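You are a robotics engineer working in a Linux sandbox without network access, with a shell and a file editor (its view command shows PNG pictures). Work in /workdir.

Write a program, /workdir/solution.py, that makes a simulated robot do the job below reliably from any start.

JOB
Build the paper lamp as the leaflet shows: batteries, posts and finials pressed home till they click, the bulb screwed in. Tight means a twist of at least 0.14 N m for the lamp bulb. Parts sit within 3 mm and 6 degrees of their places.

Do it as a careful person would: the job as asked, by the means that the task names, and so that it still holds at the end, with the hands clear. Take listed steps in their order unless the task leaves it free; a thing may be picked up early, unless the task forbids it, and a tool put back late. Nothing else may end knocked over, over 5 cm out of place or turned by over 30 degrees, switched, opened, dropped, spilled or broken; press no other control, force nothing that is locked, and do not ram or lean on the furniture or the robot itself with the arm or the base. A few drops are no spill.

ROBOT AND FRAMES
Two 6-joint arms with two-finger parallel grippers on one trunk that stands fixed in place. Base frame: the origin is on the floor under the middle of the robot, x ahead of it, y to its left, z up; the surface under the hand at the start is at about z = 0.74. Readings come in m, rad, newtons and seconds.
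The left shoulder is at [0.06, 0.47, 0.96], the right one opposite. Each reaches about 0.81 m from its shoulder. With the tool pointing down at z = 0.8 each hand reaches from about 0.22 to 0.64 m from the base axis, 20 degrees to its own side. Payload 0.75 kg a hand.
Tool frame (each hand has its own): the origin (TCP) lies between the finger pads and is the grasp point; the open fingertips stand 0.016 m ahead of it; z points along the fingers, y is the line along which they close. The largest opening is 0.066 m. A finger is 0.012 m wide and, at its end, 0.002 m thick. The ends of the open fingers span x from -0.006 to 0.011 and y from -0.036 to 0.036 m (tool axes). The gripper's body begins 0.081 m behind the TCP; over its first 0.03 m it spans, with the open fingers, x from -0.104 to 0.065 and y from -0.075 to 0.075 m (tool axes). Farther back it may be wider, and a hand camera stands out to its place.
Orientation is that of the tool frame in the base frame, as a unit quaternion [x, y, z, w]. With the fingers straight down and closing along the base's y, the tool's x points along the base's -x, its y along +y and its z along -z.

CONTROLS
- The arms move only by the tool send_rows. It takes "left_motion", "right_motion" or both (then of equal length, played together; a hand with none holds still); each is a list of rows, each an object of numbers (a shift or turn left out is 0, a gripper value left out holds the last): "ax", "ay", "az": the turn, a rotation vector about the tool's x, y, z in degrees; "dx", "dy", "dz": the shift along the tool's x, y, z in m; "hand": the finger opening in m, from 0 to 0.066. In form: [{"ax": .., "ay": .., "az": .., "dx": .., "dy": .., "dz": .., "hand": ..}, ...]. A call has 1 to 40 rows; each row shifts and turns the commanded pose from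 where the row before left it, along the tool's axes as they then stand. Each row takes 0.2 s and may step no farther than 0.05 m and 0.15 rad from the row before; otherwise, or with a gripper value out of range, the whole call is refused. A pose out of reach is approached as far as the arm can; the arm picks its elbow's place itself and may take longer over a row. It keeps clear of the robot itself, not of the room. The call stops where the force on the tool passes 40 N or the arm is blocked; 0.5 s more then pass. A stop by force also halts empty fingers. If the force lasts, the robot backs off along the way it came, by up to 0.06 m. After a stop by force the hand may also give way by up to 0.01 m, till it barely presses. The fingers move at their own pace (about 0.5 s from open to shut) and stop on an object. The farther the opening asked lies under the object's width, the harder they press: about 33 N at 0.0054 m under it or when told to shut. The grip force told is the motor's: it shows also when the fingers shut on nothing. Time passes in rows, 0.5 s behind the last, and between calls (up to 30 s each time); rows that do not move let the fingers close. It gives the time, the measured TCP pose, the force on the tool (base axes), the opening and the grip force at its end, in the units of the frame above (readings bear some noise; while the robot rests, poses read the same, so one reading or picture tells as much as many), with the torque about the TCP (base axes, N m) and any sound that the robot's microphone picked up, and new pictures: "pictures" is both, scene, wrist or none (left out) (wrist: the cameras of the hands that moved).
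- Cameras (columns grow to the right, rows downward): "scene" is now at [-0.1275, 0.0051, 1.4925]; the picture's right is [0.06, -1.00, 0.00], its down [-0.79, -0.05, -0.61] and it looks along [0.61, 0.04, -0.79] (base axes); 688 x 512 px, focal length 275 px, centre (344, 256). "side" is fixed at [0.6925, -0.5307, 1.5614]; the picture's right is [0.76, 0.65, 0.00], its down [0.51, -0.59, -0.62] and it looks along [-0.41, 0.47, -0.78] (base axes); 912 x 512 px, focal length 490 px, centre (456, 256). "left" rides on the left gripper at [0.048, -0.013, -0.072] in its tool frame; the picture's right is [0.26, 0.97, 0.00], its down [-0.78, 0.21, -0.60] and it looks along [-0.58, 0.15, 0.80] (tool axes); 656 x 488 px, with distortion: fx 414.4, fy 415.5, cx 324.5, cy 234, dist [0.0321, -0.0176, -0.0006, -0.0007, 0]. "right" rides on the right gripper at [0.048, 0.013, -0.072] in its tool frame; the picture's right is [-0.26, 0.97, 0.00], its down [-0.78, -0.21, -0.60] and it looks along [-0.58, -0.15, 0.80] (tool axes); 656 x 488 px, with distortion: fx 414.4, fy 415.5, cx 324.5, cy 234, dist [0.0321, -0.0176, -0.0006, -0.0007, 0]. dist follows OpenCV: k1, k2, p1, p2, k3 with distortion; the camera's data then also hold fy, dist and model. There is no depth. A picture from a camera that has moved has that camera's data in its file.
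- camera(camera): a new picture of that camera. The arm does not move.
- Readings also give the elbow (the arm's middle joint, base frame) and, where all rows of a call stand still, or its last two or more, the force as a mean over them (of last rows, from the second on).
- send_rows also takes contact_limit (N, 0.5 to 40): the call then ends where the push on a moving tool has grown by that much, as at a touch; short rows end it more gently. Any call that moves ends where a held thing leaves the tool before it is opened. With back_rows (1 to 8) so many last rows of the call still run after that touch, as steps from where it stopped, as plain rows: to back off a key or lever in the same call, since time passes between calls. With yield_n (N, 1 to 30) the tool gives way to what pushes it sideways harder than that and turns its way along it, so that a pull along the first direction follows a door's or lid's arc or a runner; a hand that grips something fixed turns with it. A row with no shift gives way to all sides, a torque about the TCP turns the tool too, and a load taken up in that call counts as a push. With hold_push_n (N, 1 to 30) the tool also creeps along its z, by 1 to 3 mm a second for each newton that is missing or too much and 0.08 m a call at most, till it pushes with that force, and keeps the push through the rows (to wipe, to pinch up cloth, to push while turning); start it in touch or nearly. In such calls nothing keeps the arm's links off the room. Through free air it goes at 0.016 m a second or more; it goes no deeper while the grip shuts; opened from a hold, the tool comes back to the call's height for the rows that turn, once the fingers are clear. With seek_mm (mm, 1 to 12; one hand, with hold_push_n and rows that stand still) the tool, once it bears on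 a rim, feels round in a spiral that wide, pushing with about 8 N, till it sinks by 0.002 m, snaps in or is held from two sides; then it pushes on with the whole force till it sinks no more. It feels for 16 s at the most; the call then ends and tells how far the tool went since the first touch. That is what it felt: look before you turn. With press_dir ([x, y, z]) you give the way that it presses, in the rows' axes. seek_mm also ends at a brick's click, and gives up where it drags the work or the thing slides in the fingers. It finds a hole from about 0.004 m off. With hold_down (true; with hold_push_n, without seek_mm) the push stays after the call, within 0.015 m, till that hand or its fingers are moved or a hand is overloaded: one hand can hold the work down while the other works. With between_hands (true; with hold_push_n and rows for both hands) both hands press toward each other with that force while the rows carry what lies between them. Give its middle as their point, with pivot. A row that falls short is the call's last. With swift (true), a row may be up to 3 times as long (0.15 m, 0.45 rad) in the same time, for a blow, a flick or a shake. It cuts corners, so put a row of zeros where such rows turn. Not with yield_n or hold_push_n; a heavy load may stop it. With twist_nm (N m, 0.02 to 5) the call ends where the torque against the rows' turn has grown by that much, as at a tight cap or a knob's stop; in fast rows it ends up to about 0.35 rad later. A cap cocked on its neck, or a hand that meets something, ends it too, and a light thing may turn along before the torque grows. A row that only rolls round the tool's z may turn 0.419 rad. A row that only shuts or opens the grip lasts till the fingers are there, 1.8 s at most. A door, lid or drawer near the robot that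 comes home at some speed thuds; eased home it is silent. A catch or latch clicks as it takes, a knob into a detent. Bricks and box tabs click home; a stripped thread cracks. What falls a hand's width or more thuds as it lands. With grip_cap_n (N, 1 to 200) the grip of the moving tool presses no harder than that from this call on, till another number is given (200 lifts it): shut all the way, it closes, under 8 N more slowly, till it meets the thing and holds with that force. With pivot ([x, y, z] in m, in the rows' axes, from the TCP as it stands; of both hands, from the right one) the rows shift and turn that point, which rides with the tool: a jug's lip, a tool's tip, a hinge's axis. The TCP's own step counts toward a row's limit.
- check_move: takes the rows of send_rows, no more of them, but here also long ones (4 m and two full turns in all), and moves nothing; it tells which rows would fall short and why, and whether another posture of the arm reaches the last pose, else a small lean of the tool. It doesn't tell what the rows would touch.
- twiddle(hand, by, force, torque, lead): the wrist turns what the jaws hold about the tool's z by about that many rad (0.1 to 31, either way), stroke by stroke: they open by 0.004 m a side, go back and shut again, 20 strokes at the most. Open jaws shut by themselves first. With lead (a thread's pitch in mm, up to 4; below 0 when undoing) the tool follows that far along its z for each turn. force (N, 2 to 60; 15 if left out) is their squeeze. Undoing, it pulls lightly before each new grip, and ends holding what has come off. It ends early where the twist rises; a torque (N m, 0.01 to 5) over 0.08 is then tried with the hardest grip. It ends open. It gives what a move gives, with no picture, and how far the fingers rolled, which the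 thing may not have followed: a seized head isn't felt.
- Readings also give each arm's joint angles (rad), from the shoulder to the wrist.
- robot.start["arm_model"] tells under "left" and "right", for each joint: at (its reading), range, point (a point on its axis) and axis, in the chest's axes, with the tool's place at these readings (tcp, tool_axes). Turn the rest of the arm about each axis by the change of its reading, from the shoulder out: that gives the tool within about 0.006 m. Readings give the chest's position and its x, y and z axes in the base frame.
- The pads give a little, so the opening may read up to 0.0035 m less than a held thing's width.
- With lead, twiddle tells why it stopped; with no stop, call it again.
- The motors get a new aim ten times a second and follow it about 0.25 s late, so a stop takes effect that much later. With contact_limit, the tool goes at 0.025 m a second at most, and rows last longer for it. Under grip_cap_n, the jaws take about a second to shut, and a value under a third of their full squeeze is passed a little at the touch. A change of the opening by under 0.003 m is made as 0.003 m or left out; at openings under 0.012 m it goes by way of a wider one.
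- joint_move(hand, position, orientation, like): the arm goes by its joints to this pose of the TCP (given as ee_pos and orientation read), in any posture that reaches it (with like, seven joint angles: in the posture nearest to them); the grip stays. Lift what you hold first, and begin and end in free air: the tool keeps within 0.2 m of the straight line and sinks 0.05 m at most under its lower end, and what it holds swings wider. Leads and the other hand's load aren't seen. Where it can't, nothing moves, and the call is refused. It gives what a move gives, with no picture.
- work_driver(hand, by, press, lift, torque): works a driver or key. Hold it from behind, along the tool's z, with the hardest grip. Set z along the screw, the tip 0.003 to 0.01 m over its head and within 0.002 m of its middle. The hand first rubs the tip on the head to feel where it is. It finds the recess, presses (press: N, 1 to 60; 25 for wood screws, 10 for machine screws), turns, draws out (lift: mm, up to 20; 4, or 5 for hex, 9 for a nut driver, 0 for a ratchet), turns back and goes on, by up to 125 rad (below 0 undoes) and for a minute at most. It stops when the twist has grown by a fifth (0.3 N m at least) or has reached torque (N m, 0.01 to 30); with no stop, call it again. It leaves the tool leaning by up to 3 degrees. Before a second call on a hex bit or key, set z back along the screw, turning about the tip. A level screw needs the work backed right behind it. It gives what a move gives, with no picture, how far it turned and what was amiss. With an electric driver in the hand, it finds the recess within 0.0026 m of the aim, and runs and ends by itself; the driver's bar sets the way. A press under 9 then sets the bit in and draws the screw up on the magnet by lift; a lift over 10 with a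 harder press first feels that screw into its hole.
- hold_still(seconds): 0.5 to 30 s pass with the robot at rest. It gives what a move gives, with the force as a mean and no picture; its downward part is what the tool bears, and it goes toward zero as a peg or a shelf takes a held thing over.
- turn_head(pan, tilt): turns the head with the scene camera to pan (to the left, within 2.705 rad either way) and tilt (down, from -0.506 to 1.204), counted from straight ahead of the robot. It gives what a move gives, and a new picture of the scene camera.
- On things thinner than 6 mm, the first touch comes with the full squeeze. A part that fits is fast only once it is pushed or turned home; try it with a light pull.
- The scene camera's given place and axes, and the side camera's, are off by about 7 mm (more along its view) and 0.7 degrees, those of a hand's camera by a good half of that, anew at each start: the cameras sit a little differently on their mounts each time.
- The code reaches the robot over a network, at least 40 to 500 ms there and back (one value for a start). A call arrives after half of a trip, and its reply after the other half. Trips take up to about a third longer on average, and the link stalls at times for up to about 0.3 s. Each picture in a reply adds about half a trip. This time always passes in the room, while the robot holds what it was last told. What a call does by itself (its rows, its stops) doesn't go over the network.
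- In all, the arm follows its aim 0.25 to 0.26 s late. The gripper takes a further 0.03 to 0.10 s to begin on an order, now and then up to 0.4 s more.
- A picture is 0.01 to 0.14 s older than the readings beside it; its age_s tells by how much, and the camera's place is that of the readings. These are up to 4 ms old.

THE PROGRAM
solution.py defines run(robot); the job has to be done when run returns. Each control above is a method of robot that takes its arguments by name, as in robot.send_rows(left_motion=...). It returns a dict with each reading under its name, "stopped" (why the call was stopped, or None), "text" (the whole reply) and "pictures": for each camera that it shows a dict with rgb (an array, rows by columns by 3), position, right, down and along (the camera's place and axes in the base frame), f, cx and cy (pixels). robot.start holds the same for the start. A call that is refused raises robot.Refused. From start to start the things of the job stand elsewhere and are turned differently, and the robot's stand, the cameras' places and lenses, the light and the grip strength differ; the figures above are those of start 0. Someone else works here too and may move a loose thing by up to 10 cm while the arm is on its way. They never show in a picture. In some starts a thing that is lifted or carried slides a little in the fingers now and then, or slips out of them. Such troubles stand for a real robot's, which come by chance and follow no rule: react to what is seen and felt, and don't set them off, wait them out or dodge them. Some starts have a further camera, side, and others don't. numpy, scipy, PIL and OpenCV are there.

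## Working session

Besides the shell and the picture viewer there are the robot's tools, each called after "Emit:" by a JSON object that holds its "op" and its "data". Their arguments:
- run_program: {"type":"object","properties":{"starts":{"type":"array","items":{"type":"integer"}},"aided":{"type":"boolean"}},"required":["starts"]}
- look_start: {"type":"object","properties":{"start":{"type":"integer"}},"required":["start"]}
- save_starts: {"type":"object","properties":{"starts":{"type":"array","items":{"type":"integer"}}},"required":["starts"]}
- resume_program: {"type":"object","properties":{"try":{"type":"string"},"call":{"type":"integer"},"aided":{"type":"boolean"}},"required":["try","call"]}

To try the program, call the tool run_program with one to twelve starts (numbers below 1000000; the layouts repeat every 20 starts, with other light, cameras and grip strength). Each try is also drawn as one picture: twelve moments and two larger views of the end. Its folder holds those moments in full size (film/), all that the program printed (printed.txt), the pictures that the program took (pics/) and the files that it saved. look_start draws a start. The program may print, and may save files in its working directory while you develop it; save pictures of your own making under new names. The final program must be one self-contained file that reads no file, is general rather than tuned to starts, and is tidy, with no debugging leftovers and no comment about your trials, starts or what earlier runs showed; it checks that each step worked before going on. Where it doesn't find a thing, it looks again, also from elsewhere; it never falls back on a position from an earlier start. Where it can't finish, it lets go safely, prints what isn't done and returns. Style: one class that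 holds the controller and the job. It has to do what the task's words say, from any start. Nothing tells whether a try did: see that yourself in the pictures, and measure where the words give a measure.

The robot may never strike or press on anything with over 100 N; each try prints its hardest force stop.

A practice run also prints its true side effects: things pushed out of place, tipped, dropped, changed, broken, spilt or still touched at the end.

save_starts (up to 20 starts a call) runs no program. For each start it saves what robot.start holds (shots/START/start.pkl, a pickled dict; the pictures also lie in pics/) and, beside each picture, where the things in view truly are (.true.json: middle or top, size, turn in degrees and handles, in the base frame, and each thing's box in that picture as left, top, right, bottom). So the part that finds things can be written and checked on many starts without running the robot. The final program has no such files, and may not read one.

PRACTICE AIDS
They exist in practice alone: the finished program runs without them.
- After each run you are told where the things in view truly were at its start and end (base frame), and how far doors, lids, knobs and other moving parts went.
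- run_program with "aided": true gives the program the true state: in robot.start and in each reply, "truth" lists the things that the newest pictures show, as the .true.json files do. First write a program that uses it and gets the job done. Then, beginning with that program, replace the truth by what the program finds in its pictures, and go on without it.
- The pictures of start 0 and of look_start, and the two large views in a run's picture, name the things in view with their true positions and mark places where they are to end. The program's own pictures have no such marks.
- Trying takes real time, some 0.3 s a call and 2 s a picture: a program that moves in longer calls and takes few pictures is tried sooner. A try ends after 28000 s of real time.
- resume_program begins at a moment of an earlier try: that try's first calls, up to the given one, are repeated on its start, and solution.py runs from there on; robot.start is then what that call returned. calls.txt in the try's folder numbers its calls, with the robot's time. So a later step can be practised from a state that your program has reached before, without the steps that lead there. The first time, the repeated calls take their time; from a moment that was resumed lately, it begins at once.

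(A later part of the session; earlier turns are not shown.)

View /workdir/runs/002_start1/pics/000_scene.png

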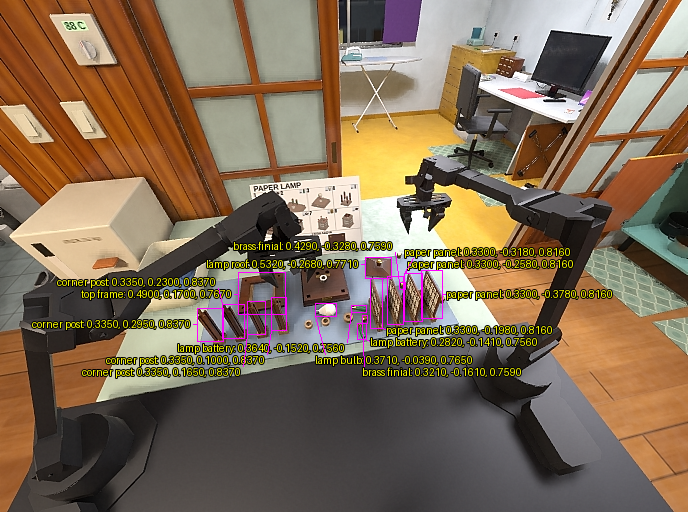

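View /workdir/runs/002_start1/pics/000_side.png

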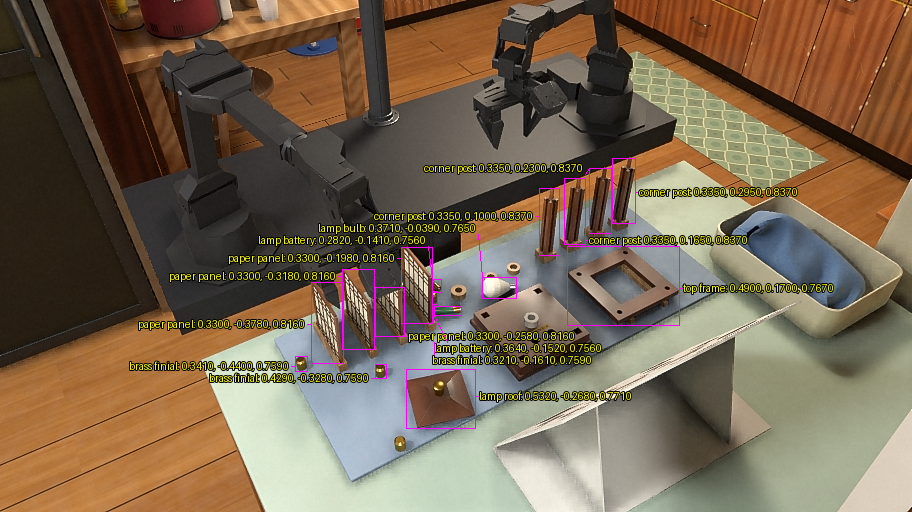

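```bash
cd /workdir; mkdir -p tools v; cat > tools/crop.py <<'E'
import sys,cv2
# crop.py in out x0 y0 x1 y1 scale [rot180]
a=sys.argv
im=cv2.imread(a[1]); x0,y0,x1,y1=map(int,a[3:7]); s=float(a[7])
c=cv2.resize(im[y0:y1,x0:x1],None,fx=s,fy=s,interpolation=cv2.INTER_CUBIC)
if len(a)>8: c=c[::-1,::-1]
cv2.imwrite(a[2],c)
E
python3 tools/crop.py shots/0/pics/000_scene.png v/a.png 220 120 500 320 4
python3 tools/crop.py shots/0/pics/000_side.png v/b.png 320 100 720 512 2.8
python3 - <<'E'
import json,glob
for s in range(20):
    t=json.load(open(f'shots/{s}/pics/000_scene.true.json'))['things']
    print('---',s)
    out={}
    for o in t: out.setdefault(o['name'],[]).append((*o['centre'],o['yaw'],o['tilt']))
    for k,v in out.items(): print('  ',k,v if k not in('paper panel','corner post') else (len(v),v[0],v[-1]))
E
```

```text
--- 0
   paper panel (4, (0.33, -0.148, 0.816, 0.0, 2), (0.33, -0.328, 0.816, 0.0, 2))
   top frame [(0.49, 0.22, 0.767, -90.0, 0)]
   lamp roof [(0.5, -0.19, 0.771, -90.0, 0)]
   lamp battery [(0.3, 0.079, 0.756, -19.0, 90), (0.344, -0.008, 0.756, -82.0, 90)]
   lamp bulb [(0.352, -0.09, 0.765, 142.0, 73)]
   corner post (4, (0.335, 0.15, 0.837, -90.0, 0), (0.335, 0.345, 0.837, -90.0, 0))
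   brass finial [(0.443, -0.284, 0.759, 18.0, 0), (0.578, -0.193, 0.759, 75.0, 0), (0.411, -0.154, 0.759, -73.0, 0)]
--- 1
   paper panel (4, (0.33, -0.198, 0.816, 0.0, 2), (0.33, -0.378, 0.816, 0.0, 2))
   top frame [(0.49, 0.17, 0.767, -90.0, 0)]
   lamp roof [(0.532, -0.268, 0.771, -17.0, 0)]
   lamp battery [(0.282, -0.141, 0.756, -83.0, 90), (0.364, -0.152, 0.756, -24.0, 90)]
   lamp bulb [(0.371, -0.039, 0.765, 29.0, 73)]
   corner post (4, (0.335, 0.1, 0.837, -90.0, 0), (0.335, 0.295, 0.837, -90.0, 0))
   brass finial [(0.321, -0.161, 0.759, 41.0, 0), (0.341, -0.44, 0.759, -25.0, 0), (0.429, -0.328, 0.759, -16.0, 0)]
--- 2
   paper panel (4, (0.33, -0.148, 0.816, 0.0, 2), (0.33, -0.328, 0.816, 0.0, 2))
   top frame [(0.49, 0.22, 0.767, -90.0, 0)]
   lamp roof [(0.455, -0.208, 0.771, -89.0, 0)]
   lamp battery [(0.362, 0.112, 0.756, 50.0, 90), (0.291, 0.038, 0.756, -90.0, 90)]
   lamp bulb [(0.367, -0.064, 0.765, 96.0, 73)]
   corner post (4, (0.335, 0.15, 0.837, -90.0, 0), (0.335, 0.345, 0.837, -90.0, 0))
   brass finial [(0.423, -0.335, 0.759, -94.0, 0), (0.541, -0.151, 0.759, 51.0, 0), (0.531, -0.275, 0.759, -89.0, 0)]
--- 3
   paper panel (4, (0.38, -0.148, 0.816, 0.0, 2), (0.38, -0.328, 0.816, 0.0, 2))
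   top frame [(0.54, 0.22, 0.767, -90.0, 0)]
   lamp roof [(0.512, -0.181, 0.771, 63.0, 0)]
   lamp battery [(0.353, -0.049, 0.756, -47.0, 90), (0.433, -0.054, 0.756, 31.0, 90)]
   lamp bulb [(0.346, 0.014, 0.765, 147.0, 73)]
   corner post (4, (0.385, 0.15, 0.837, -90.0, 0), (0.385, 0.345, 0.837, -90.0, 0))
   brass finial [(0.57, -0.348, 0.759, -160.0, 0), (0.623, -0.31, 0.759, 153.0, 0), (0.54, -0.289, 0.759, -13.0, 0)]
--- 4
   paper panel (4, (0.28, -0.148, 0.816, 0.0, 2), (0.28, -0.328, 0.816, 0.0, 2))
   top frame [(0.44, 0.22, 0.767, -90.0, 0)]
   lamp roof [(0.443, -0.208, 0.771, 10.0, 0)]
   lamp battery [(0.269, 0.043, 0.756, -110.0, 90), (0.265, 0.084, 0.756, -66.0, 90)]
   lamp bulb [(0.264, -0.11, 0.765, 162.0, 73)]
   corner post (4, (0.285, 0.15, 0.837, -90.0, 0), (0.285, 0.345, 0.837, -90.0, 0))
   brass finial [(0.469, -0.348, 0.759, -35.0, 0), (0.467, -0.385, 0.759, 89.0, 0), (0.361, -0.278, 0.759, 62.0, 0)]
--- 5
   paper panel (4, (0.33, -0.148, 0.816, 0.0, 2), (0.33, -0.328, 0.816, 0.0, 2))
   top frame [(0.49, 0.22, 0.767, -90.0, 0)]
   lamp roof [(0.514, -0.232, 0.771, 25.0, 0)]
   lamp battery [(0.312, 0.049, 0.756, 10.0, 90), (0.321, 0.111, 0.756, -48.0, 90)]
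   lamp bulb [(0.335, -0.06, 0.784, -90.0, 0)]
   corner post (4, (0.335, 0.15, 0.837, -90.0, 0), (0.335, 0.345, 0.837, -90.0, 0))
   brass finial [(0.497, -0.116, 0.759, -91.0, 0), (0.479, -0.378, 0.759, -119.0, 0), (0.49, -0.329, 0.759, -22.0, 0)]
--- 6
   paper panel (4, (0.33, -0.098, 0.816, 0.0, 2), (0.33, -0.278, 0.816, 0.0, 2))
   top frame [(0.49, 0.27, 0.767, -90.0, 0)]
   lamp roof [(0.5, -0.14, 0.771, -90.0, 0)]
   lamp battery [(0.355, 0.134, 0.756, 36.0, 90), (0.286, -0.052, 0.756, -73.0, 90)]
   lamp bulb [(0.334, 0.02, 0.765, 21.0, 73)]
   corner post (4, (0.335, 0.2, 0.837, -90.0, 0), (0.335, 0.395, 0.837, -90.0, 0))
   brass finial [(0.529, -0.216, 0.759, 124.0, 0), (0.576, -0.237, 0.759, -14.0, 0), (0.476, -0.212, 0.759, -84.0, 0)]
--- 7
   paper panel (4, (0.28, -0.148, 0.816, 0.0, 2), (0.28, -0.328, 0.816, 0.0, 2))
   top frame [(0.44, 0.22, 0.767, -90.0, 0)]
   lamp roof [(0.473, -0.168, 0.771, -171.0, 0)]
   lamp battery [(0.259, -0.04, 0.756, -41.0, 90), (0.234, 0.034, 0.756, 67.0, 90)]
   lamp bulb [(0.337, -0.056, 0.765, -14.0, 73)]
   corner post (4, (0.285, 0.15, 0.837, -90.0, 0), (0.285, 0.345, 0.837, -90.0, 0))
   brass finial [(0.417, -0.27, 0.759, 103.0, 0), (0.374, -0.361, 0.759, 158.0, 0), (0.305, -0.118, 0.759, 164.0, 0)]
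--- 8
   paper panel (4, (0.33, -0.148, 0.816, 0.0, 2), (0.33, -0.328, 0.816, 0.0, 2))
   top frame [(0.49, 0.22, 0.767, -90.0, 0)]
   lamp roof [(0.5, -0.19, 0.771, -90.0, 0)]
   lamp battery [(0.307, -0.007, 0.756, 5.0, 90), (0.466, -0.108, 0.756, 79.0, 90)]
   lamp bulb [(0.358, -0.101, 0.765, -24.0, 73)]
   corner post (4, (0.335, 0.15, 0.837, -90.0, 0), (0.335, 0.345, 0.837, -90.0, 0))
   brass finial [(0.419, -0.29, 0.759, -3.0, 0), (0.574, -0.139, 0.759, -106.0, 0), (0.495, -0.316, 0.759, -69.0, 0)]
--- 9
   paper panel (4, (0.33, -0.148, 0.816, 0.0, 2), (0.33, -0.328, 0.816, 0.0, 2))
   top frame [(0.49, 0.22, 0.767, -90.0, 0)]
   lamp roof [(0.464, -0.208, 0.771, 98.0, 0)]
   lamp battery [(0.285, -0.04, 0.756, 60.0, 90), (0.382, -0.041, 0.756, 4.0, 90)]
   lamp bulb [(0.347, -0.12, 0.765, -78.0, 73)]
   corner post (4, (0.335, 0.15, 0.837, -90.0, 0), (0.335, 0.345, 0.837, -90.0, 0))
   brass finial [(0.475, -0.317, 0.759, 11.0, 0), (0.582, -0.294, 0.759, 131.0, 0), (0.422, -0.343, 0.759, 117.0, 0)]
--- 10
   paper panel (4, (0.38, -0.098, 0.816, 0.0, 2), (0.38, -0.278, 0.816, 0.0, 2))
   top frame [(0.54, 0.27, 0.767, -90.0, 0)]
   lamp roof [(0.532, -0.111, 0.771, 158.0, 0)]
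   lamp battery [(0.373, 0.013, 0.756, -73.0, 90), (0.41, 0.068, 0.756, -21.0, 90)]
   lamp bulb [(0.398, -0.041, 0.765, 174.0, 73)]
   corner post (4, (0.385, 0.2, 0.837, -90.0, 0), (0.385, 0.395, 0.837, -90.0, 0))
   brass finial [(0.559, -0.223, 0.759, -52.0, 0), (0.507, -0.33, 0.759, -103.0, 0), (0.473, -0.209, 0.759, 114.0, 0)]
--- 11
   paper panel (4, (0.33, -0.148, 0.816, 0.0, 2), (0.33, -0.328, 0.816, 0.0, 2))
   top frame [(0.49, 0.22, 0.767, -90.0, 0)]
   lamp roof [(0.495, -0.261, 0.771, -93.0, 0)]
   lamp battery [(0.306, -0.036, 0.756, 14.0, 90), (0.308, 0.084, 0.756, 7.0, 90)]
   lamp bulb [(0.358, -0.102, 0.769, 128.0, 89)]
   corner post (4, (0.335, 0.15, 0.837, -90.0, 0), (0.335, 0.345, 0.837, -90.0, 0))
   brass finial [(0.355, -0.243, 0.759, 104.0, 0), (0.448, -0.351, 0.759, -56.0, 0), (0.408, -0.189, 0.759, 29.0, 0)]
--- 12
   paper panel (4, (0.38, -0.148, 0.816, 0.0, 2), (0.38, -0.328, 0.816, 0.0, 2))
   top frame [(0.54, 0.22, 0.767, -90.0, 0)]
   lamp roof [(0.512, -0.212, 0.771, -87.0, 0)]
   lamp battery [(0.369, -0.017, 0.756, -60.0, 90), (0.481, -0.105, 0.756, 62.0, 90)]
   lamp bulb [(0.423, -0.028, 0.765, 55.0, 73)]
   corner post (4, (0.385, 0.15, 0.837, -90.0, 0), (0.385, 0.345, 0.837, -90.0, 0))
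   brass finial [(0.484, -0.323, 0.759, -92.0, 0), (0.592, -0.384, 0.759, -166.0, 0), (0.4, -0.185, 0.759, 176.0, 0)]
--- 13
   paper panel (4, (0.33, -0.148, 0.816, 0.0, 2), (0.33, -0.328, 0.816, 0.0, 2))
   top frame [(0.49, 0.22, 0.767, -90.0, 0)]
   lamp roof [(0.5, -0.19, 0.771, -90.0, 0)]
   lamp battery [(0.304, 0.046, 0.756, 75.0, 90), (0.327, -0.013, 0.756, 26.0, 90)]
   lamp bulb [(0.382, -0.092, 0.765, -23.0, 73)]
   corner post (4, (0.335, 0.15, 0.837, -90.0, 0), (0.335, 0.345, 0.837, -90.0, 0))
   brass finial [(0.463, -0.347, 0.759, 159.0, 0), (0.381, -0.395, 0.759, 107.0, 0), (0.535, -0.27, 0.759, -147.0, 0)]
--- 14
   paper panel (4, (0.38, -0.098, 0.816, 0.0, 2), (0.38, -0.278, 0.816, 0.0, 2))
   top frame [(0.54, 0.27, 0.767, -90.0, 0)]
   lamp roof [(0.577, -0.216, 0.771, 81.0, 0)]
   lamp battery [(0.346, 0.149, 0.756, -56.0, 90), (0.412, 0.047, 0.756, -62.0, 90)]
   lamp bulb [(0.35, -0.012, 0.765, 141.0, 73)]
   corner post (4, (0.385, 0.2, 0.837, -90.0, 0), (0.385, 0.395, 0.837, -90.0, 0))
   brass finial [(0.463, -0.266, 0.759, 112.0, 0), (0.48, -0.349, 0.759, 38.0, 0), (0.476, -0.192, 0.759, -17.0, 0)]
--- 15
   paper panel (4, (0.28, -0.198, 0.816, 0.0, 2), (0.28, -0.378, 0.816, 0.0, 2))
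   top frame [(0.44, 0.17, 0.767, -90.0, 0)]
   lamp roof [(0.45, -0.24, 0.771, -90.0, 0)]
   lamp battery [(0.265, -0.005, 0.756, -88.0, 90), (0.241, -0.141, 0.756, -37.0, 90)]
   lamp bulb [(0.313, -0.087, 0.765, 86.0, 73)]
   corner post (4, (0.285, 0.1, 0.837, -90.0, 0), (0.285, 0.295, 0.837, -90.0, 0))
   brass finial [(0.378, -0.192, 0.759, -77.0, 0), (0.442, -0.456, 0.759, -90.0, 0), (0.444, -0.355, 0.759, 39.0, 0)]
--- 16
   paper panel (4, (0.38, -0.098, 0.816, 0.0, 2), (0.38, -0.278, 0.816, 0.0, 2))
   top frame [(0.54, 0.27, 0.767, -90.0, 0)]
   lamp roof [(0.581, -0.133, 0.771, 101.0, 0)]
   lamp battery [(0.41, 0.097, 0.756, 8.0, 90), (0.373, 0.165, 0.756, -142.0, 90)]
   lamp bulb [(0.346, 0.029, 0.765, 130.0, 73)]
   corner post (4, (0.385, 0.2, 0.837, -90.0, 0), (0.385, 0.395, 0.837, -90.0, 0))
   brass finial [(0.461, -0.137, 0.759, 69.0, 0), (0.42, -0.357, 0.759, -97.0, 0), (0.506, -0.235, 0.759, -63.0, 0)]
--- 17
   paper panel (4, (0.43, -0.148, 0.816, 0.0, 2), (0.43, -0.328, 0.816, 0.0, 2))
   top frame [(0.59, 0.22, 0.767, -90.0, 0)]
   lamp roof [(0.621, -0.152, 0.771, -173.0, 0)]
   lamp battery [(0.386, -0.029, 0.756, 70.0, 90), (0.493, -0.054, 0.756, -17.0, 90)]
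   lamp bulb [(0.476, -0.019, 0.765, -35.0, 73)]
   corner post (4, (0.435, 0.15, 0.837, -90.0, 0), (0.435, 0.345, 0.837, -90.0, 0))
   brass finial [(0.523, -0.239, 0.759, 159.0, 0), (0.587, -0.358, 0.759, 51.0, 0), (0.521, -0.197, 0.759, 67.0, 0)]
--- 18
   paper panel (4, (0.33, -0.148, 0.816, 0.0, 2), (0.33, -0.328, 0.816, 0.0, 2))
   top frame [(0.49, 0.22, 0.767, -90.0, 0)]
   lamp roof [(0.5, -0.19, 0.771, -90.0, 0)]
   lamp battery [(0.285, -0.031, 0.756, 59.0, 90), (0.3, 0.109, 0.756, -87.0, 90)]
   lamp bulb [(0.355, 0.092, 0.765, 115.0, 73)]
   corner post (4, (0.335, 0.15, 0.837, -90.0, 0), (0.335, 0.345, 0.837, -90.0, 0))
   brass finial [(0.405, -0.303, 0.759, -70.0, 0), (0.542, -0.267, 0.759, 123.0, 0), (0.5, -0.28, 0.759, 137.0, 0)]
--- 19
   paper panel (4, (0.28, -0.048, 0.816, 0.0, 2), (0.28, -0.228, 0.816, 0.0, 2))
   top frame [(0.44, 0.32, 0.767, -90.0, 0)]
   lamp roof [(0.489, -0.063, 0.771, 85.0, 0)]
   lamp battery [(0.245, 0.09, 0.756, 71.0, 90), (0.267, 0.055, 0.756, -55.0, 90)]
   lamp bulb [(0.298, 0.204, 0.765, 104.0, 73)]
   corner post (4, (0.285, 0.25, 0.837, -90.0, 0), (0.285, 0.445, 0.837, -90.0, 0))
   brass finial [(0.488, -0.149, 0.759, 120.0, 0), (0.455, -0.274, 0.759, 83.0, 0), (0.412, -0.071, 0.759, 160.0, 0)]
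```

View /workdir/v/a.png

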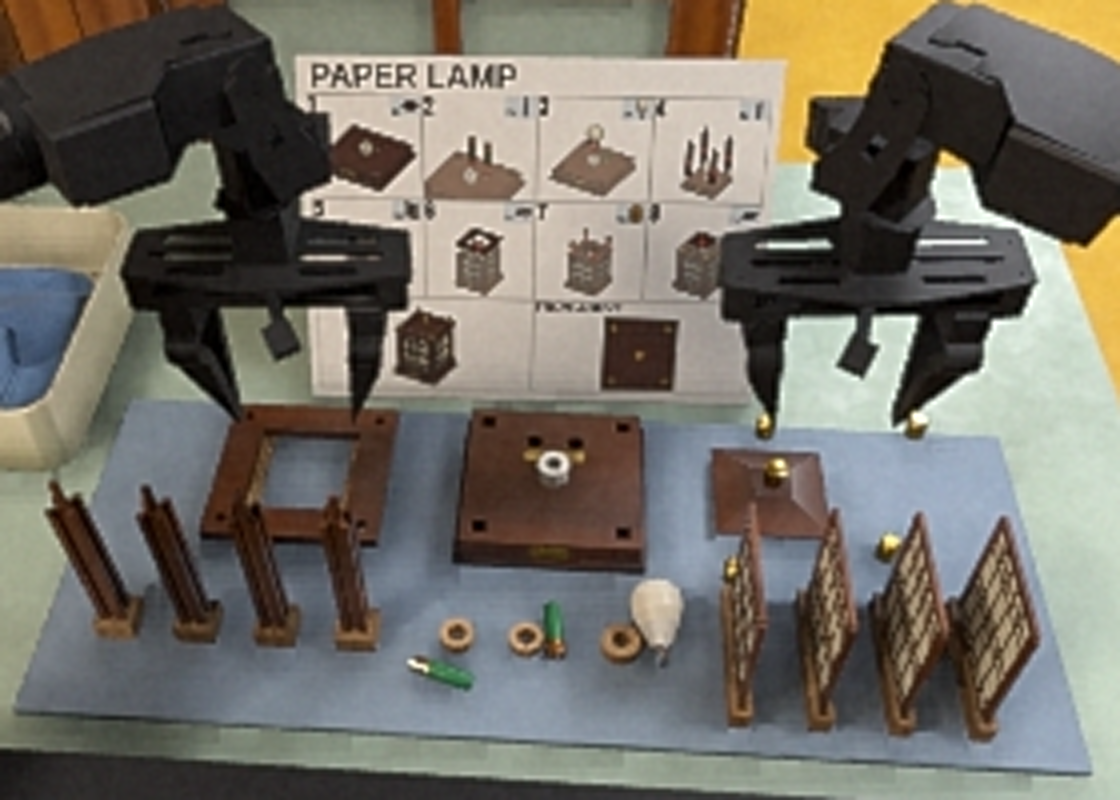

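View /workdir/v/b.png

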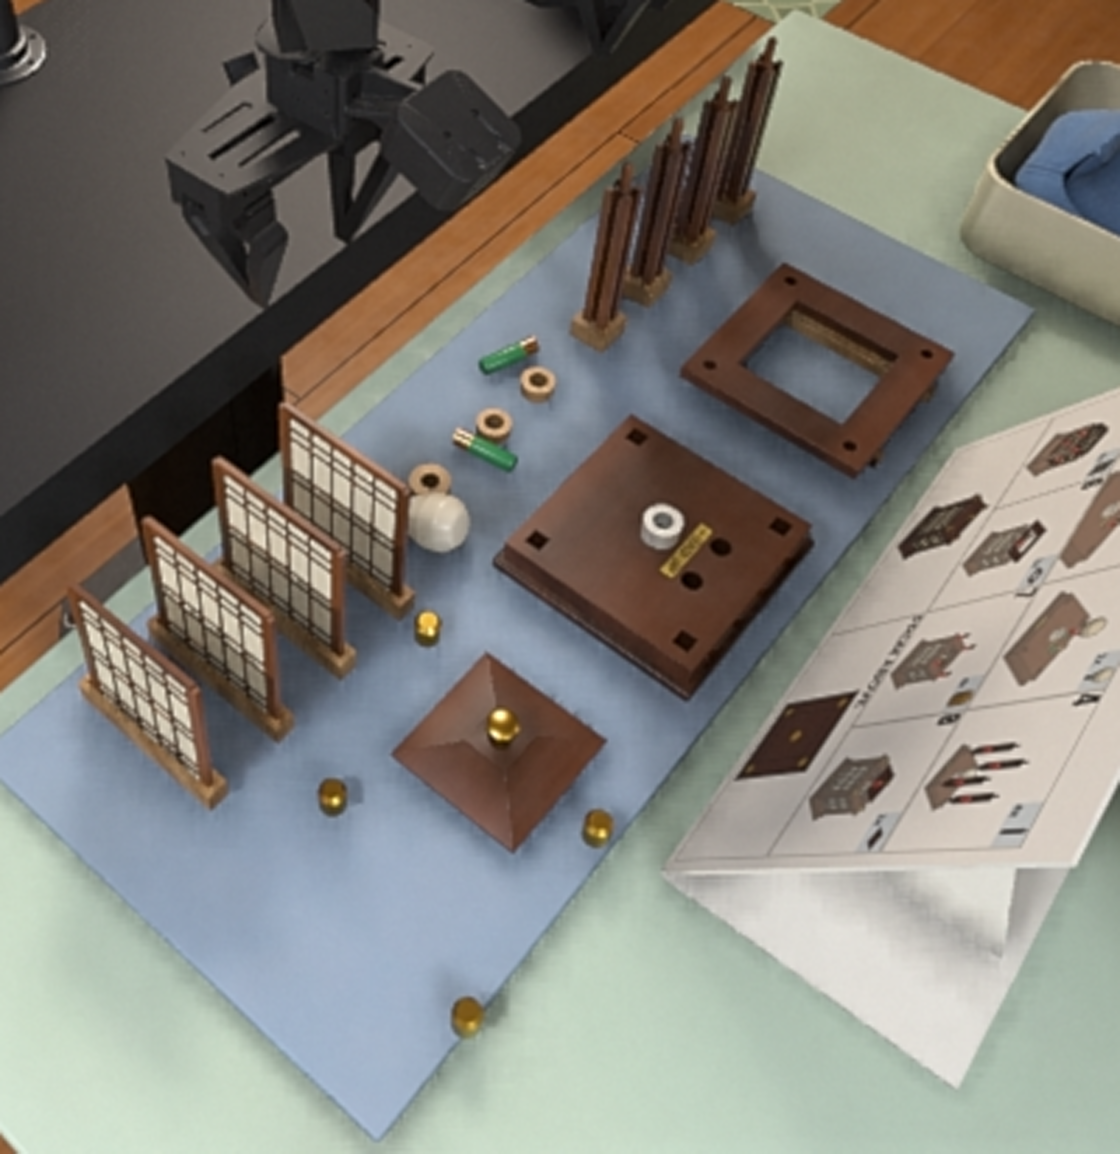

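```bash
cd /workdir; cat > tools/sheet0.py <<'E'
import pickle,cv2,numpy as np,json
def rect(p,x0=0.15,x1=0.75,y0=-0.55,y1=0.55,res=0.0015,z=0.749):
    xs=np.arange(x1,x0,-res); ys=np.arange(y1,y0,-res)
    X,Y=np.meshgrid(xs,ys,indexing='ij')
    P=np.stack([X,Y,np.full_like(X,z)],-1)-p['position']
    d=P@p['along']; u=P@p['right']/d*p['f']+p['cx']; v=P@p['down']/d*p['f']+p['cy']
    return cv2.remap(p['rgb'][...,::-1].copy(),u.astype('f4'),v.astype('f4'),cv2.INTER_CUBIC)
ims=[]
for s in range(20):
    st=pickle.load(open(f'shots/{s}/start.pkl','rb'))
    p=st['pictures']['scene']
    print(s,list(st['pictures']),p['f'],p['rgb'].shape,p['position'],st['pictures']['left']['f'],st['pictures']['left']['rgb'].shape,st['left_ee_pos'],st['right_ee_pos'],st['chest position'],st['head pan, tilt'])
    im=rect(p); cv2.putText(im,str(s),(10,30),0,1,(0,0,255),2); ims.append(im)
for k in range(0,20,8):
    l=ims[k:k+8]
    cv2.imwrite(f'v/sheet{k//8}.png',np.vstack([np.hstack(l[i:i+2]) for i in range(0,len(l),2)]))
E
python3 tools/sheet0.py
```

```text
0 ['scene', 'right', 'left', 'side'] 275.4 (512, 688, 3) [-0.1275  0.0051  1.4925] 414.4 (488, 656, 3) [0.3198, 0.1515, 1.0354] [0.3172, -0.158, 1.0533] [0.0001, 0.0001, 0.9599] [0.063, 0.915]
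1 ['scene', 'right', 'left', 'side'] 260.4 (512, 688, 3) [-0.1213 -0.0157  1.5033] 414.4 (488, 656, 3) [0.2887, 0.0313, 1.0418] [0.461, -0.3559, 0.9951] [0.0001, -0.0, 0.9601] [-0.182, 0.785]
2 ['scene', 'right', 'left', 'side'] 324.9 (512, 688, 3) [-0.1203 -0.0084  1.5032] 414.4 (488, 656, 3) [0.2747, 0.0939, 1.0886] [0.3268, -0.1358, 0.9977] [0.0001, -0.0001, 0.96] [-0.096, 0.785]
3 ['scene', 'right', 'left', 'side'] 338.3 (512, 688, 3) [-0.1265 -0.0096  1.4911] 414.4 (488, 656, 3) [0.3445, 0.0802, 0.9686] [0.433, -0.2768, 1.0004] [-0.0002, 0.0002, 0.9599] [-0.12, 0.911]
4 ['scene', 'right', 'left', 'side'] 260.5 (512, 688, 3) [-1.2110e-01 -1.1000e-03  1.5012e+00] 414.4 (488, 656, 3) [0.3319, 0.1232, 0.9938] [0.3671, -0.1994, 1.008] [0.0, 0.0001, 0.9601] [-0.014, 0.81]
5 ['scene', 'right', 'left', 'side'] 327.1 (512, 688, 3) [-0.1315  0.0049  1.4876] 414.4 (488, 656, 3) [0.278, 0.0833, 1.0885] [0.372, -0.192, 1.0329] [-0.0, 0.0002, 0.96] [0.063, 0.977]
6 ['scene', 'right', 'left', 'side'] 266.3 (512, 688, 3) [-1.1830e-01  9.0000e-04  1.5062e+00] 414.4 (488, 656, 3) [0.31, 0.1714, 1.0871] [0.3419, -0.0913, 0.9967] [0.0001, 0.0, 0.9599] [0.01, 0.752]
7 ['scene', 'right', 'left', 'side'] 267.6 (512, 688, 3) [-0.1205  0.0039  1.5024] 414.4 (488, 656, 3) [0.3416, 0.0956, 1.0133] [0.3935, -0.2871, 0.9902] [-0.0, -0.0, 0.9601] [0.044, 0.794]
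8 ['scene', 'right', 'left', 'side'] 307.4 (512, 688, 3) [-0.1185 -0.01    1.5068] 414.4 (488, 656, 3) [0.3305, 0.1272, 1.0186] [0.3653, -0.2047, 1.0476] [0.0, 0.0, 0.9601] [-0.113, 0.745]
9 ['scene', 'right', 'left', 'side'] 347.5 (512, 688, 3) [-0.1287  0.0058  1.491 ] 414.4 (488, 656, 3) [0.3418, 0.0932, 0.9695] [0.4194, -0.2486, 1.0031] [-0.0, -0.0001, 0.9599] [0.073, 0.932]
10 ['scene', 'right', 'left', 'side'] 275.3 (512, 688, 3) [-0.1197  0.0157  1.506 ] 414.4 (488, 656, 3) [0.3149, 0.1631, 1.0917] [0.3677, -0.2006, 1.0212] [-0.0, 0.0001, 0.9601] [0.178, 0.754]
11 ['scene', 'right', 'left', 'side'] 270.4 (512, 688, 3) [-0.1376  0.0091  1.4817] 414.4 (488, 656, 3) [0.3453, 0.0783, 1.0025] [0.3629, -0.208, 0.9979] [-0.0001, 0.0001, 0.9599] [0.131, 1.058]
12 ['scene', 'right', 'left', 'side'] 266.7 (512, 688, 3) [-0.1293 -0.0125  1.4912] 414.4 (488, 656, 3) [0.3316, 0.1251, 0.9983] [0.3566, -0.2187, 1.0188] [-0.0002, 0.0, 0.9599] [-0.161, 0.93]
13 ['scene', 'right', 'left', 'side'] 280.9 (512, 688, 3) [-0.1293 -0.0126  1.4912] 414.4 (488, 656, 3) [0.3458, 0.0758, 0.9674] [0.3721, -0.2585, 0.9938] [-0.0001, -0.0001, 0.9599] [-0.162, 0.93]
14 ['scene', 'right', 'left', 'side'] 340.9 (512, 688, 3) [-0.1208  0.0135  1.5036] 414.4 (488, 656, 3) [0.3286, 0.1329, 1.0275] [0.3752, -0.1847, 1.0095] [0.0001, 0.0002, 0.9599] [0.155, 0.782]
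15 ['scene', 'right', 'left', 'side'] 311.3 (512, 688, 3) [-0.1279  0.0058  1.492 ] 414.4 (488, 656, 3) [0.3532, 0.0182, 0.967] [0.3286, -0.333, 1.089] [0.0001, 0.0, 0.96] [0.073, 0.922]
16 ['scene', 'right', 'left', 'side'] 318.2 (512, 688, 3) [-0.132   0.0061  1.4863] 414.4 (488, 656, 3) [0.3157, 0.1602, 1.0545] [0.3284, -0.1317, 1.0401] [-0.0001, -0.0002, 0.96] [0.082, 0.988]
17 ['scene', 'right', 'left', 'side'] 269.5 (512, 688, 3) [-0.1274  0.0099  1.4932] 414.4 (488, 656, 3) [0.3304, 0.1289, 1.0367] [0.367, -0.2012, 1.0453] [0.0001, -0.0002, 0.96] [0.122, 0.906]
18 ['scene', 'right', 'left', 'side'] 316.4 (512, 688, 3) [-0.1304 -0.0041  1.489 ] 414.4 (488, 656, 3) [0.2813, 0.0709, 1.0566] [0.3448, -0.238, 1.0591] [-0.0002, 0.0001, 0.96] [-0.054, 0.96]
19 ['scene', 'right', 'left', 'side'] 315.1 (512, 688, 3) [-0.1325  0.0161  1.4883] 414.4 (488, 656, 3) [0.3943, 0.2051, 1.0133] [0.3459, -0.0739, 1.0094] [0.0001, 0.0001, 0.96] [0.211, 0.969]
```

View /workdir/v/sheet0.png

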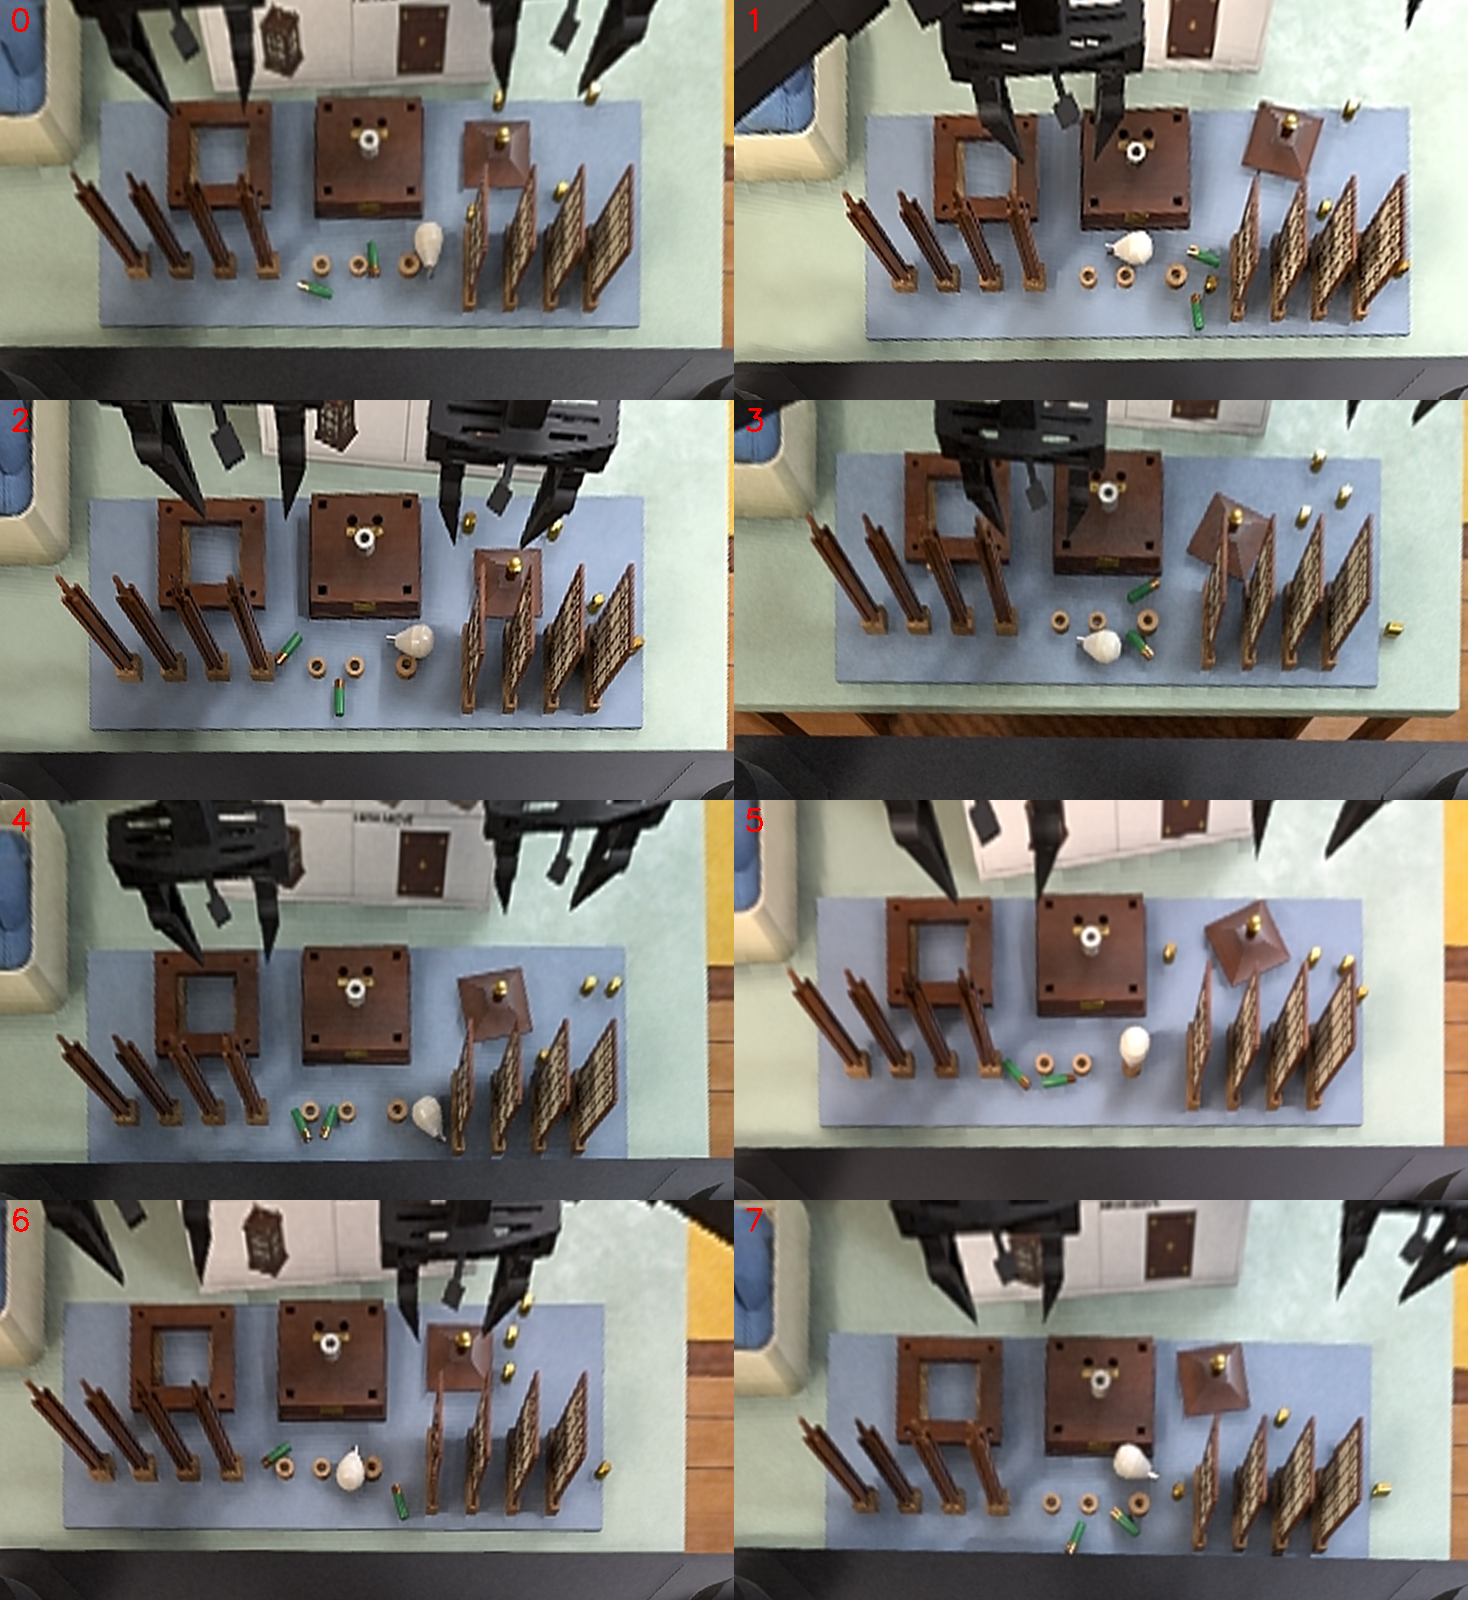

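View /workdir/v/sheet1.png

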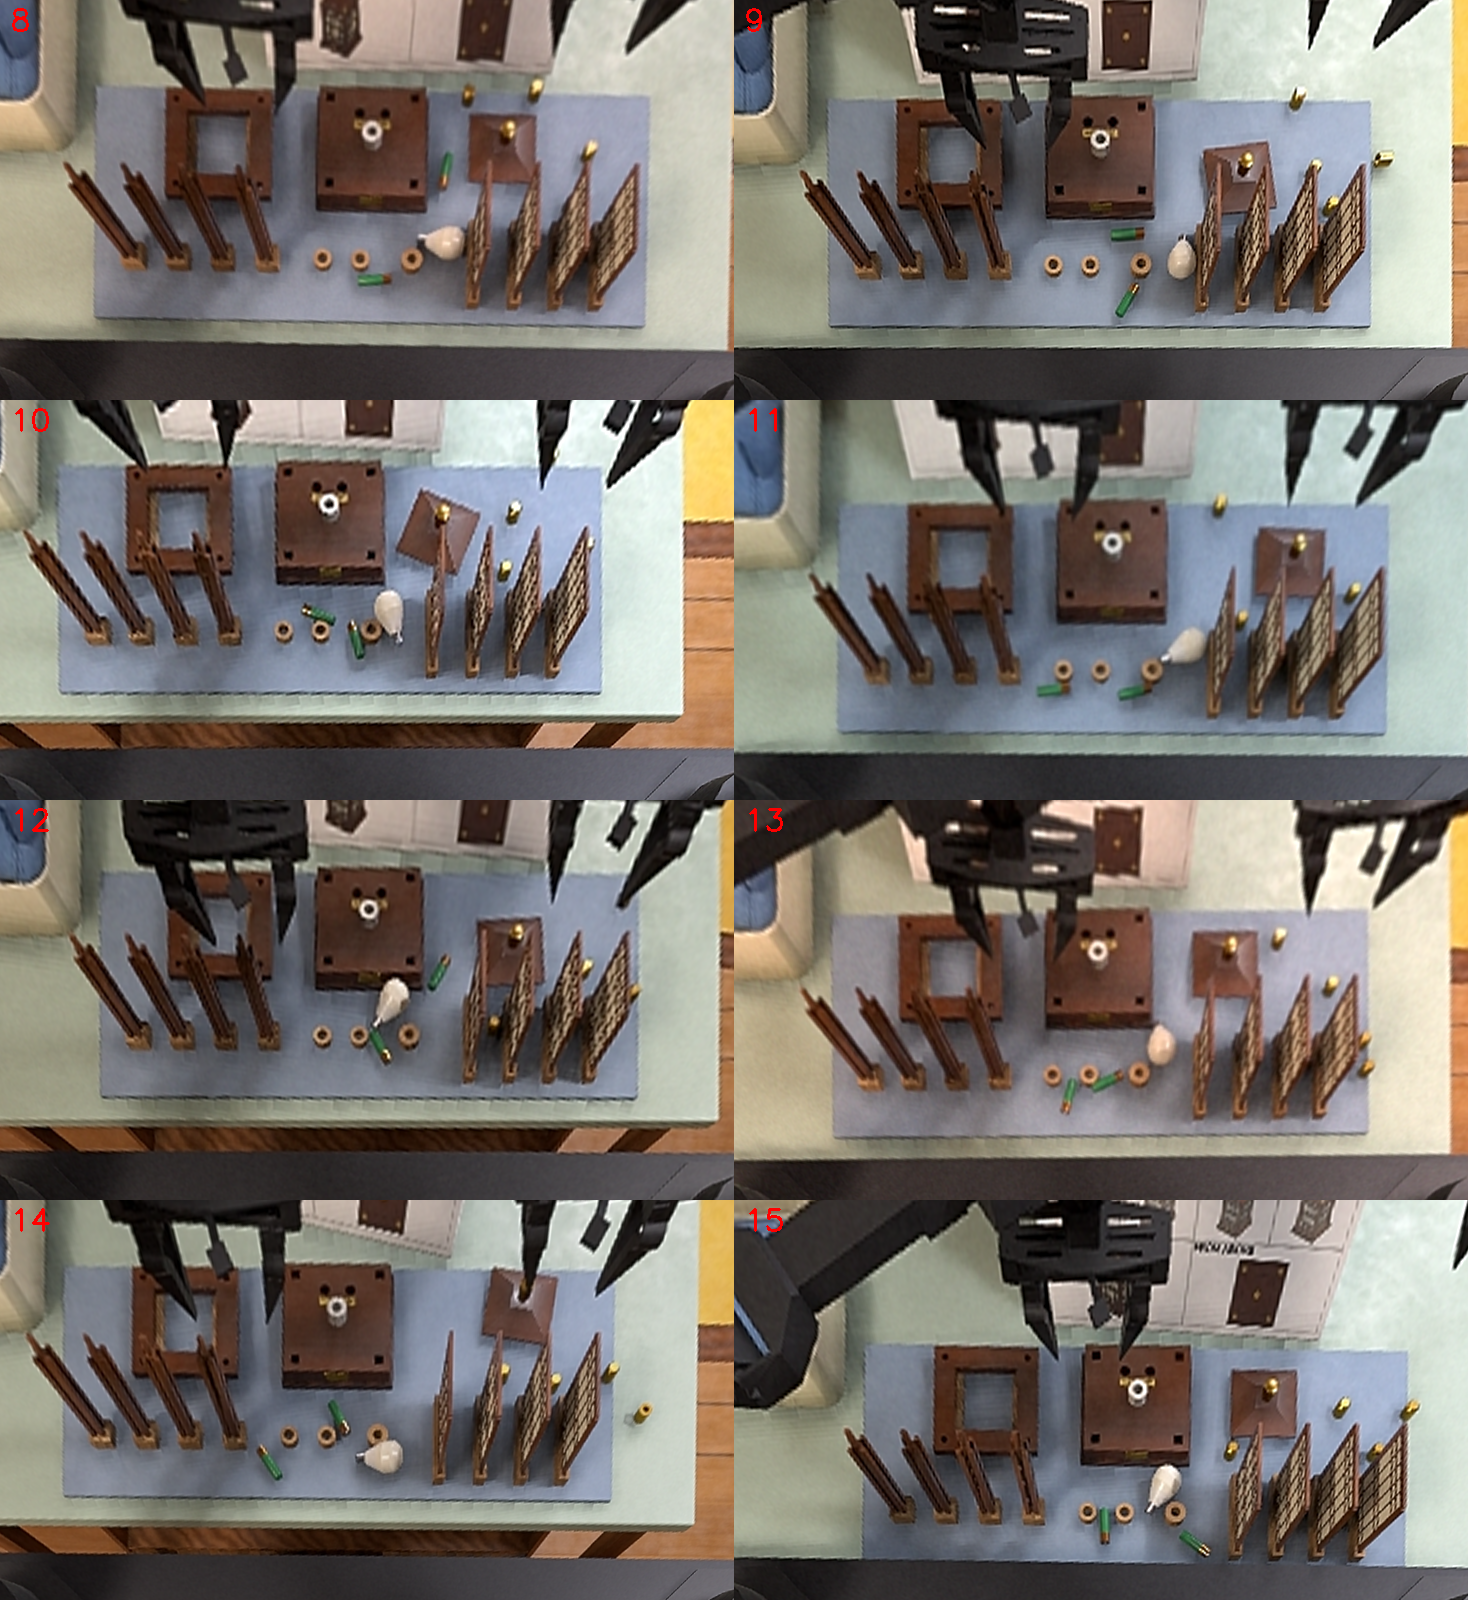

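```bash
cd /workdir; cat > solution.py <<'E'
import numpy as np, time
from scipy.spatial.transform import Rotation as Rot
CAMP={'left':np.array([0.048,-0.013,-0.072]),'right':np.array([0.048,0.013,-0.072])}
CAMA={'left':np.array([-0.58,0.15,0.80]),'right':np.array([-0.58,-0.15,0.80])}
DOWN=np.diag([-1.,1,-1])
def ori(yaw=0,pitch=0):
    return Rot.from_euler('z',yaw,degrees=True).as_matrix()@Rot.from_euler('y',-pitch,degrees=True).as_matrix()@DOWN
class X:
    def __init__(s,robot):
        s.r=robot; s.last=robot.start
        s.cmd={h:(np.array(s.last[h+'_ee_pos']),Rot.from_quat(s.last[h+'_orientation']).as_matrix()) for h in('left','right')}
    def go(s,h,p,R,pic='wrist',hand=None,**kw):
        p=np.array(p,float)
        p0,R0=s.cmd[h]
        rv=Rot.from_matrix(R0.T@R).as_rotvec()
        n=max(1,int(np.ceil(max(np.linalg.norm(p-p0)/0.03,np.linalg.norm(rv)/0.12))))
        rows=[];Rc=R0
        for i in range(n):
            d=Rc.T@(p-p0)/n; a=np.degrees(rv/n)
            row=dict(dx=d[0],dy=d[1],dz=d[2],ax=a[0],ay=a[1],az=a[2])
            if hand is not None: row['hand']=hand
            rows.append({k:float(v) for k,v in row.items()}); Rc=Rc@Rot.from_rotvec(rv/n).as_matrix()
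        rows+= [{},{}]
        t=time.time()
        r=s.r.send_rows(**{h+'_motion':rows},pictures=pic,**kw)
        s.cmd[h]=(p,R); s.last=r
        Rm=Rot.from_quat(r[h+'_orientation']).as_matrix()
        print(h,'clock',r['clock'],'real',round(time.time()-t,2),'cmd',p.round(4),'err mm',((np.array(r[h+'_ee_pos'])-p)*1000).round(1),'rot err',np.degrees(Rot.from_matrix(Rm@R.T).as_rotvec()).round(2),'F',r[h+'_force'],r['stopped'])
        return r
    def look(s,h,target,dist,R,**kw):
        p=np.array(target)-R@(CAMP[h]+dist*CAMA[h])
        return s.go(h,p,R,**kw)
def run(robot):
    x=X(robot)
    print([a for a in dir(robot) if not a.startswith('_')])
    r=x.go('left',[0.32,0.25,1.08],ori(),pic='none')
    print(r['text'])
    x.look('right',[0.70,-0.06,0.88],0.25,ori(10,25))
    x.look('right',[0.70,0.04,0.88],0.22,ori(20,25))
    x.look('right',[0.70,0.04,0.80],0.22,ori(20,15))
    x.look('right',[0.50,0.0,0.79],0.24,ori(15,0))
    x.look('right',[0.50,0.0,0.79],0.16,ori(15,0))
    x.look('right',[0.50,0.0,0.79],0.2,ori(15,-25))
    x.go('right',[0.45,-0.05,1.0],ori(),pic='none')
    x.look('right',[0.50,-0.19,0.78],0.2,ori(15,-20))
    x.go('right',[0.45,-0.05,1.0],ori(),pic='none')
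    x.look('right',[0.34,-0.03,0.76],0.22,ori(0,-20))
    x.go('right',[0.33,-0.1,1.0],ori(),pic='none')
    r=x.look('right',[0.33,-0.2,0.86],0.2,ori(15,-10))
    x.go('right',[0.33,-0.3,1.05],ori(),pic='none')
    x.look('left',[0.335,0.215,0.91],0.16,ori(-15,0))
    x.look('left',[0.335,0.215,0.91],0.16,ori(-15,-35))
    x.go('left',[0.45,0.22,1.0],ori(),pic='none')
    r=x.look('left',[0.49,0.22,0.77],0.28,ori(-15,-25),pic='both')
    print(r['text'])
    r=robot.turn_head(pan=0,tilt=0.95)
E
```

```text
(no output)
```

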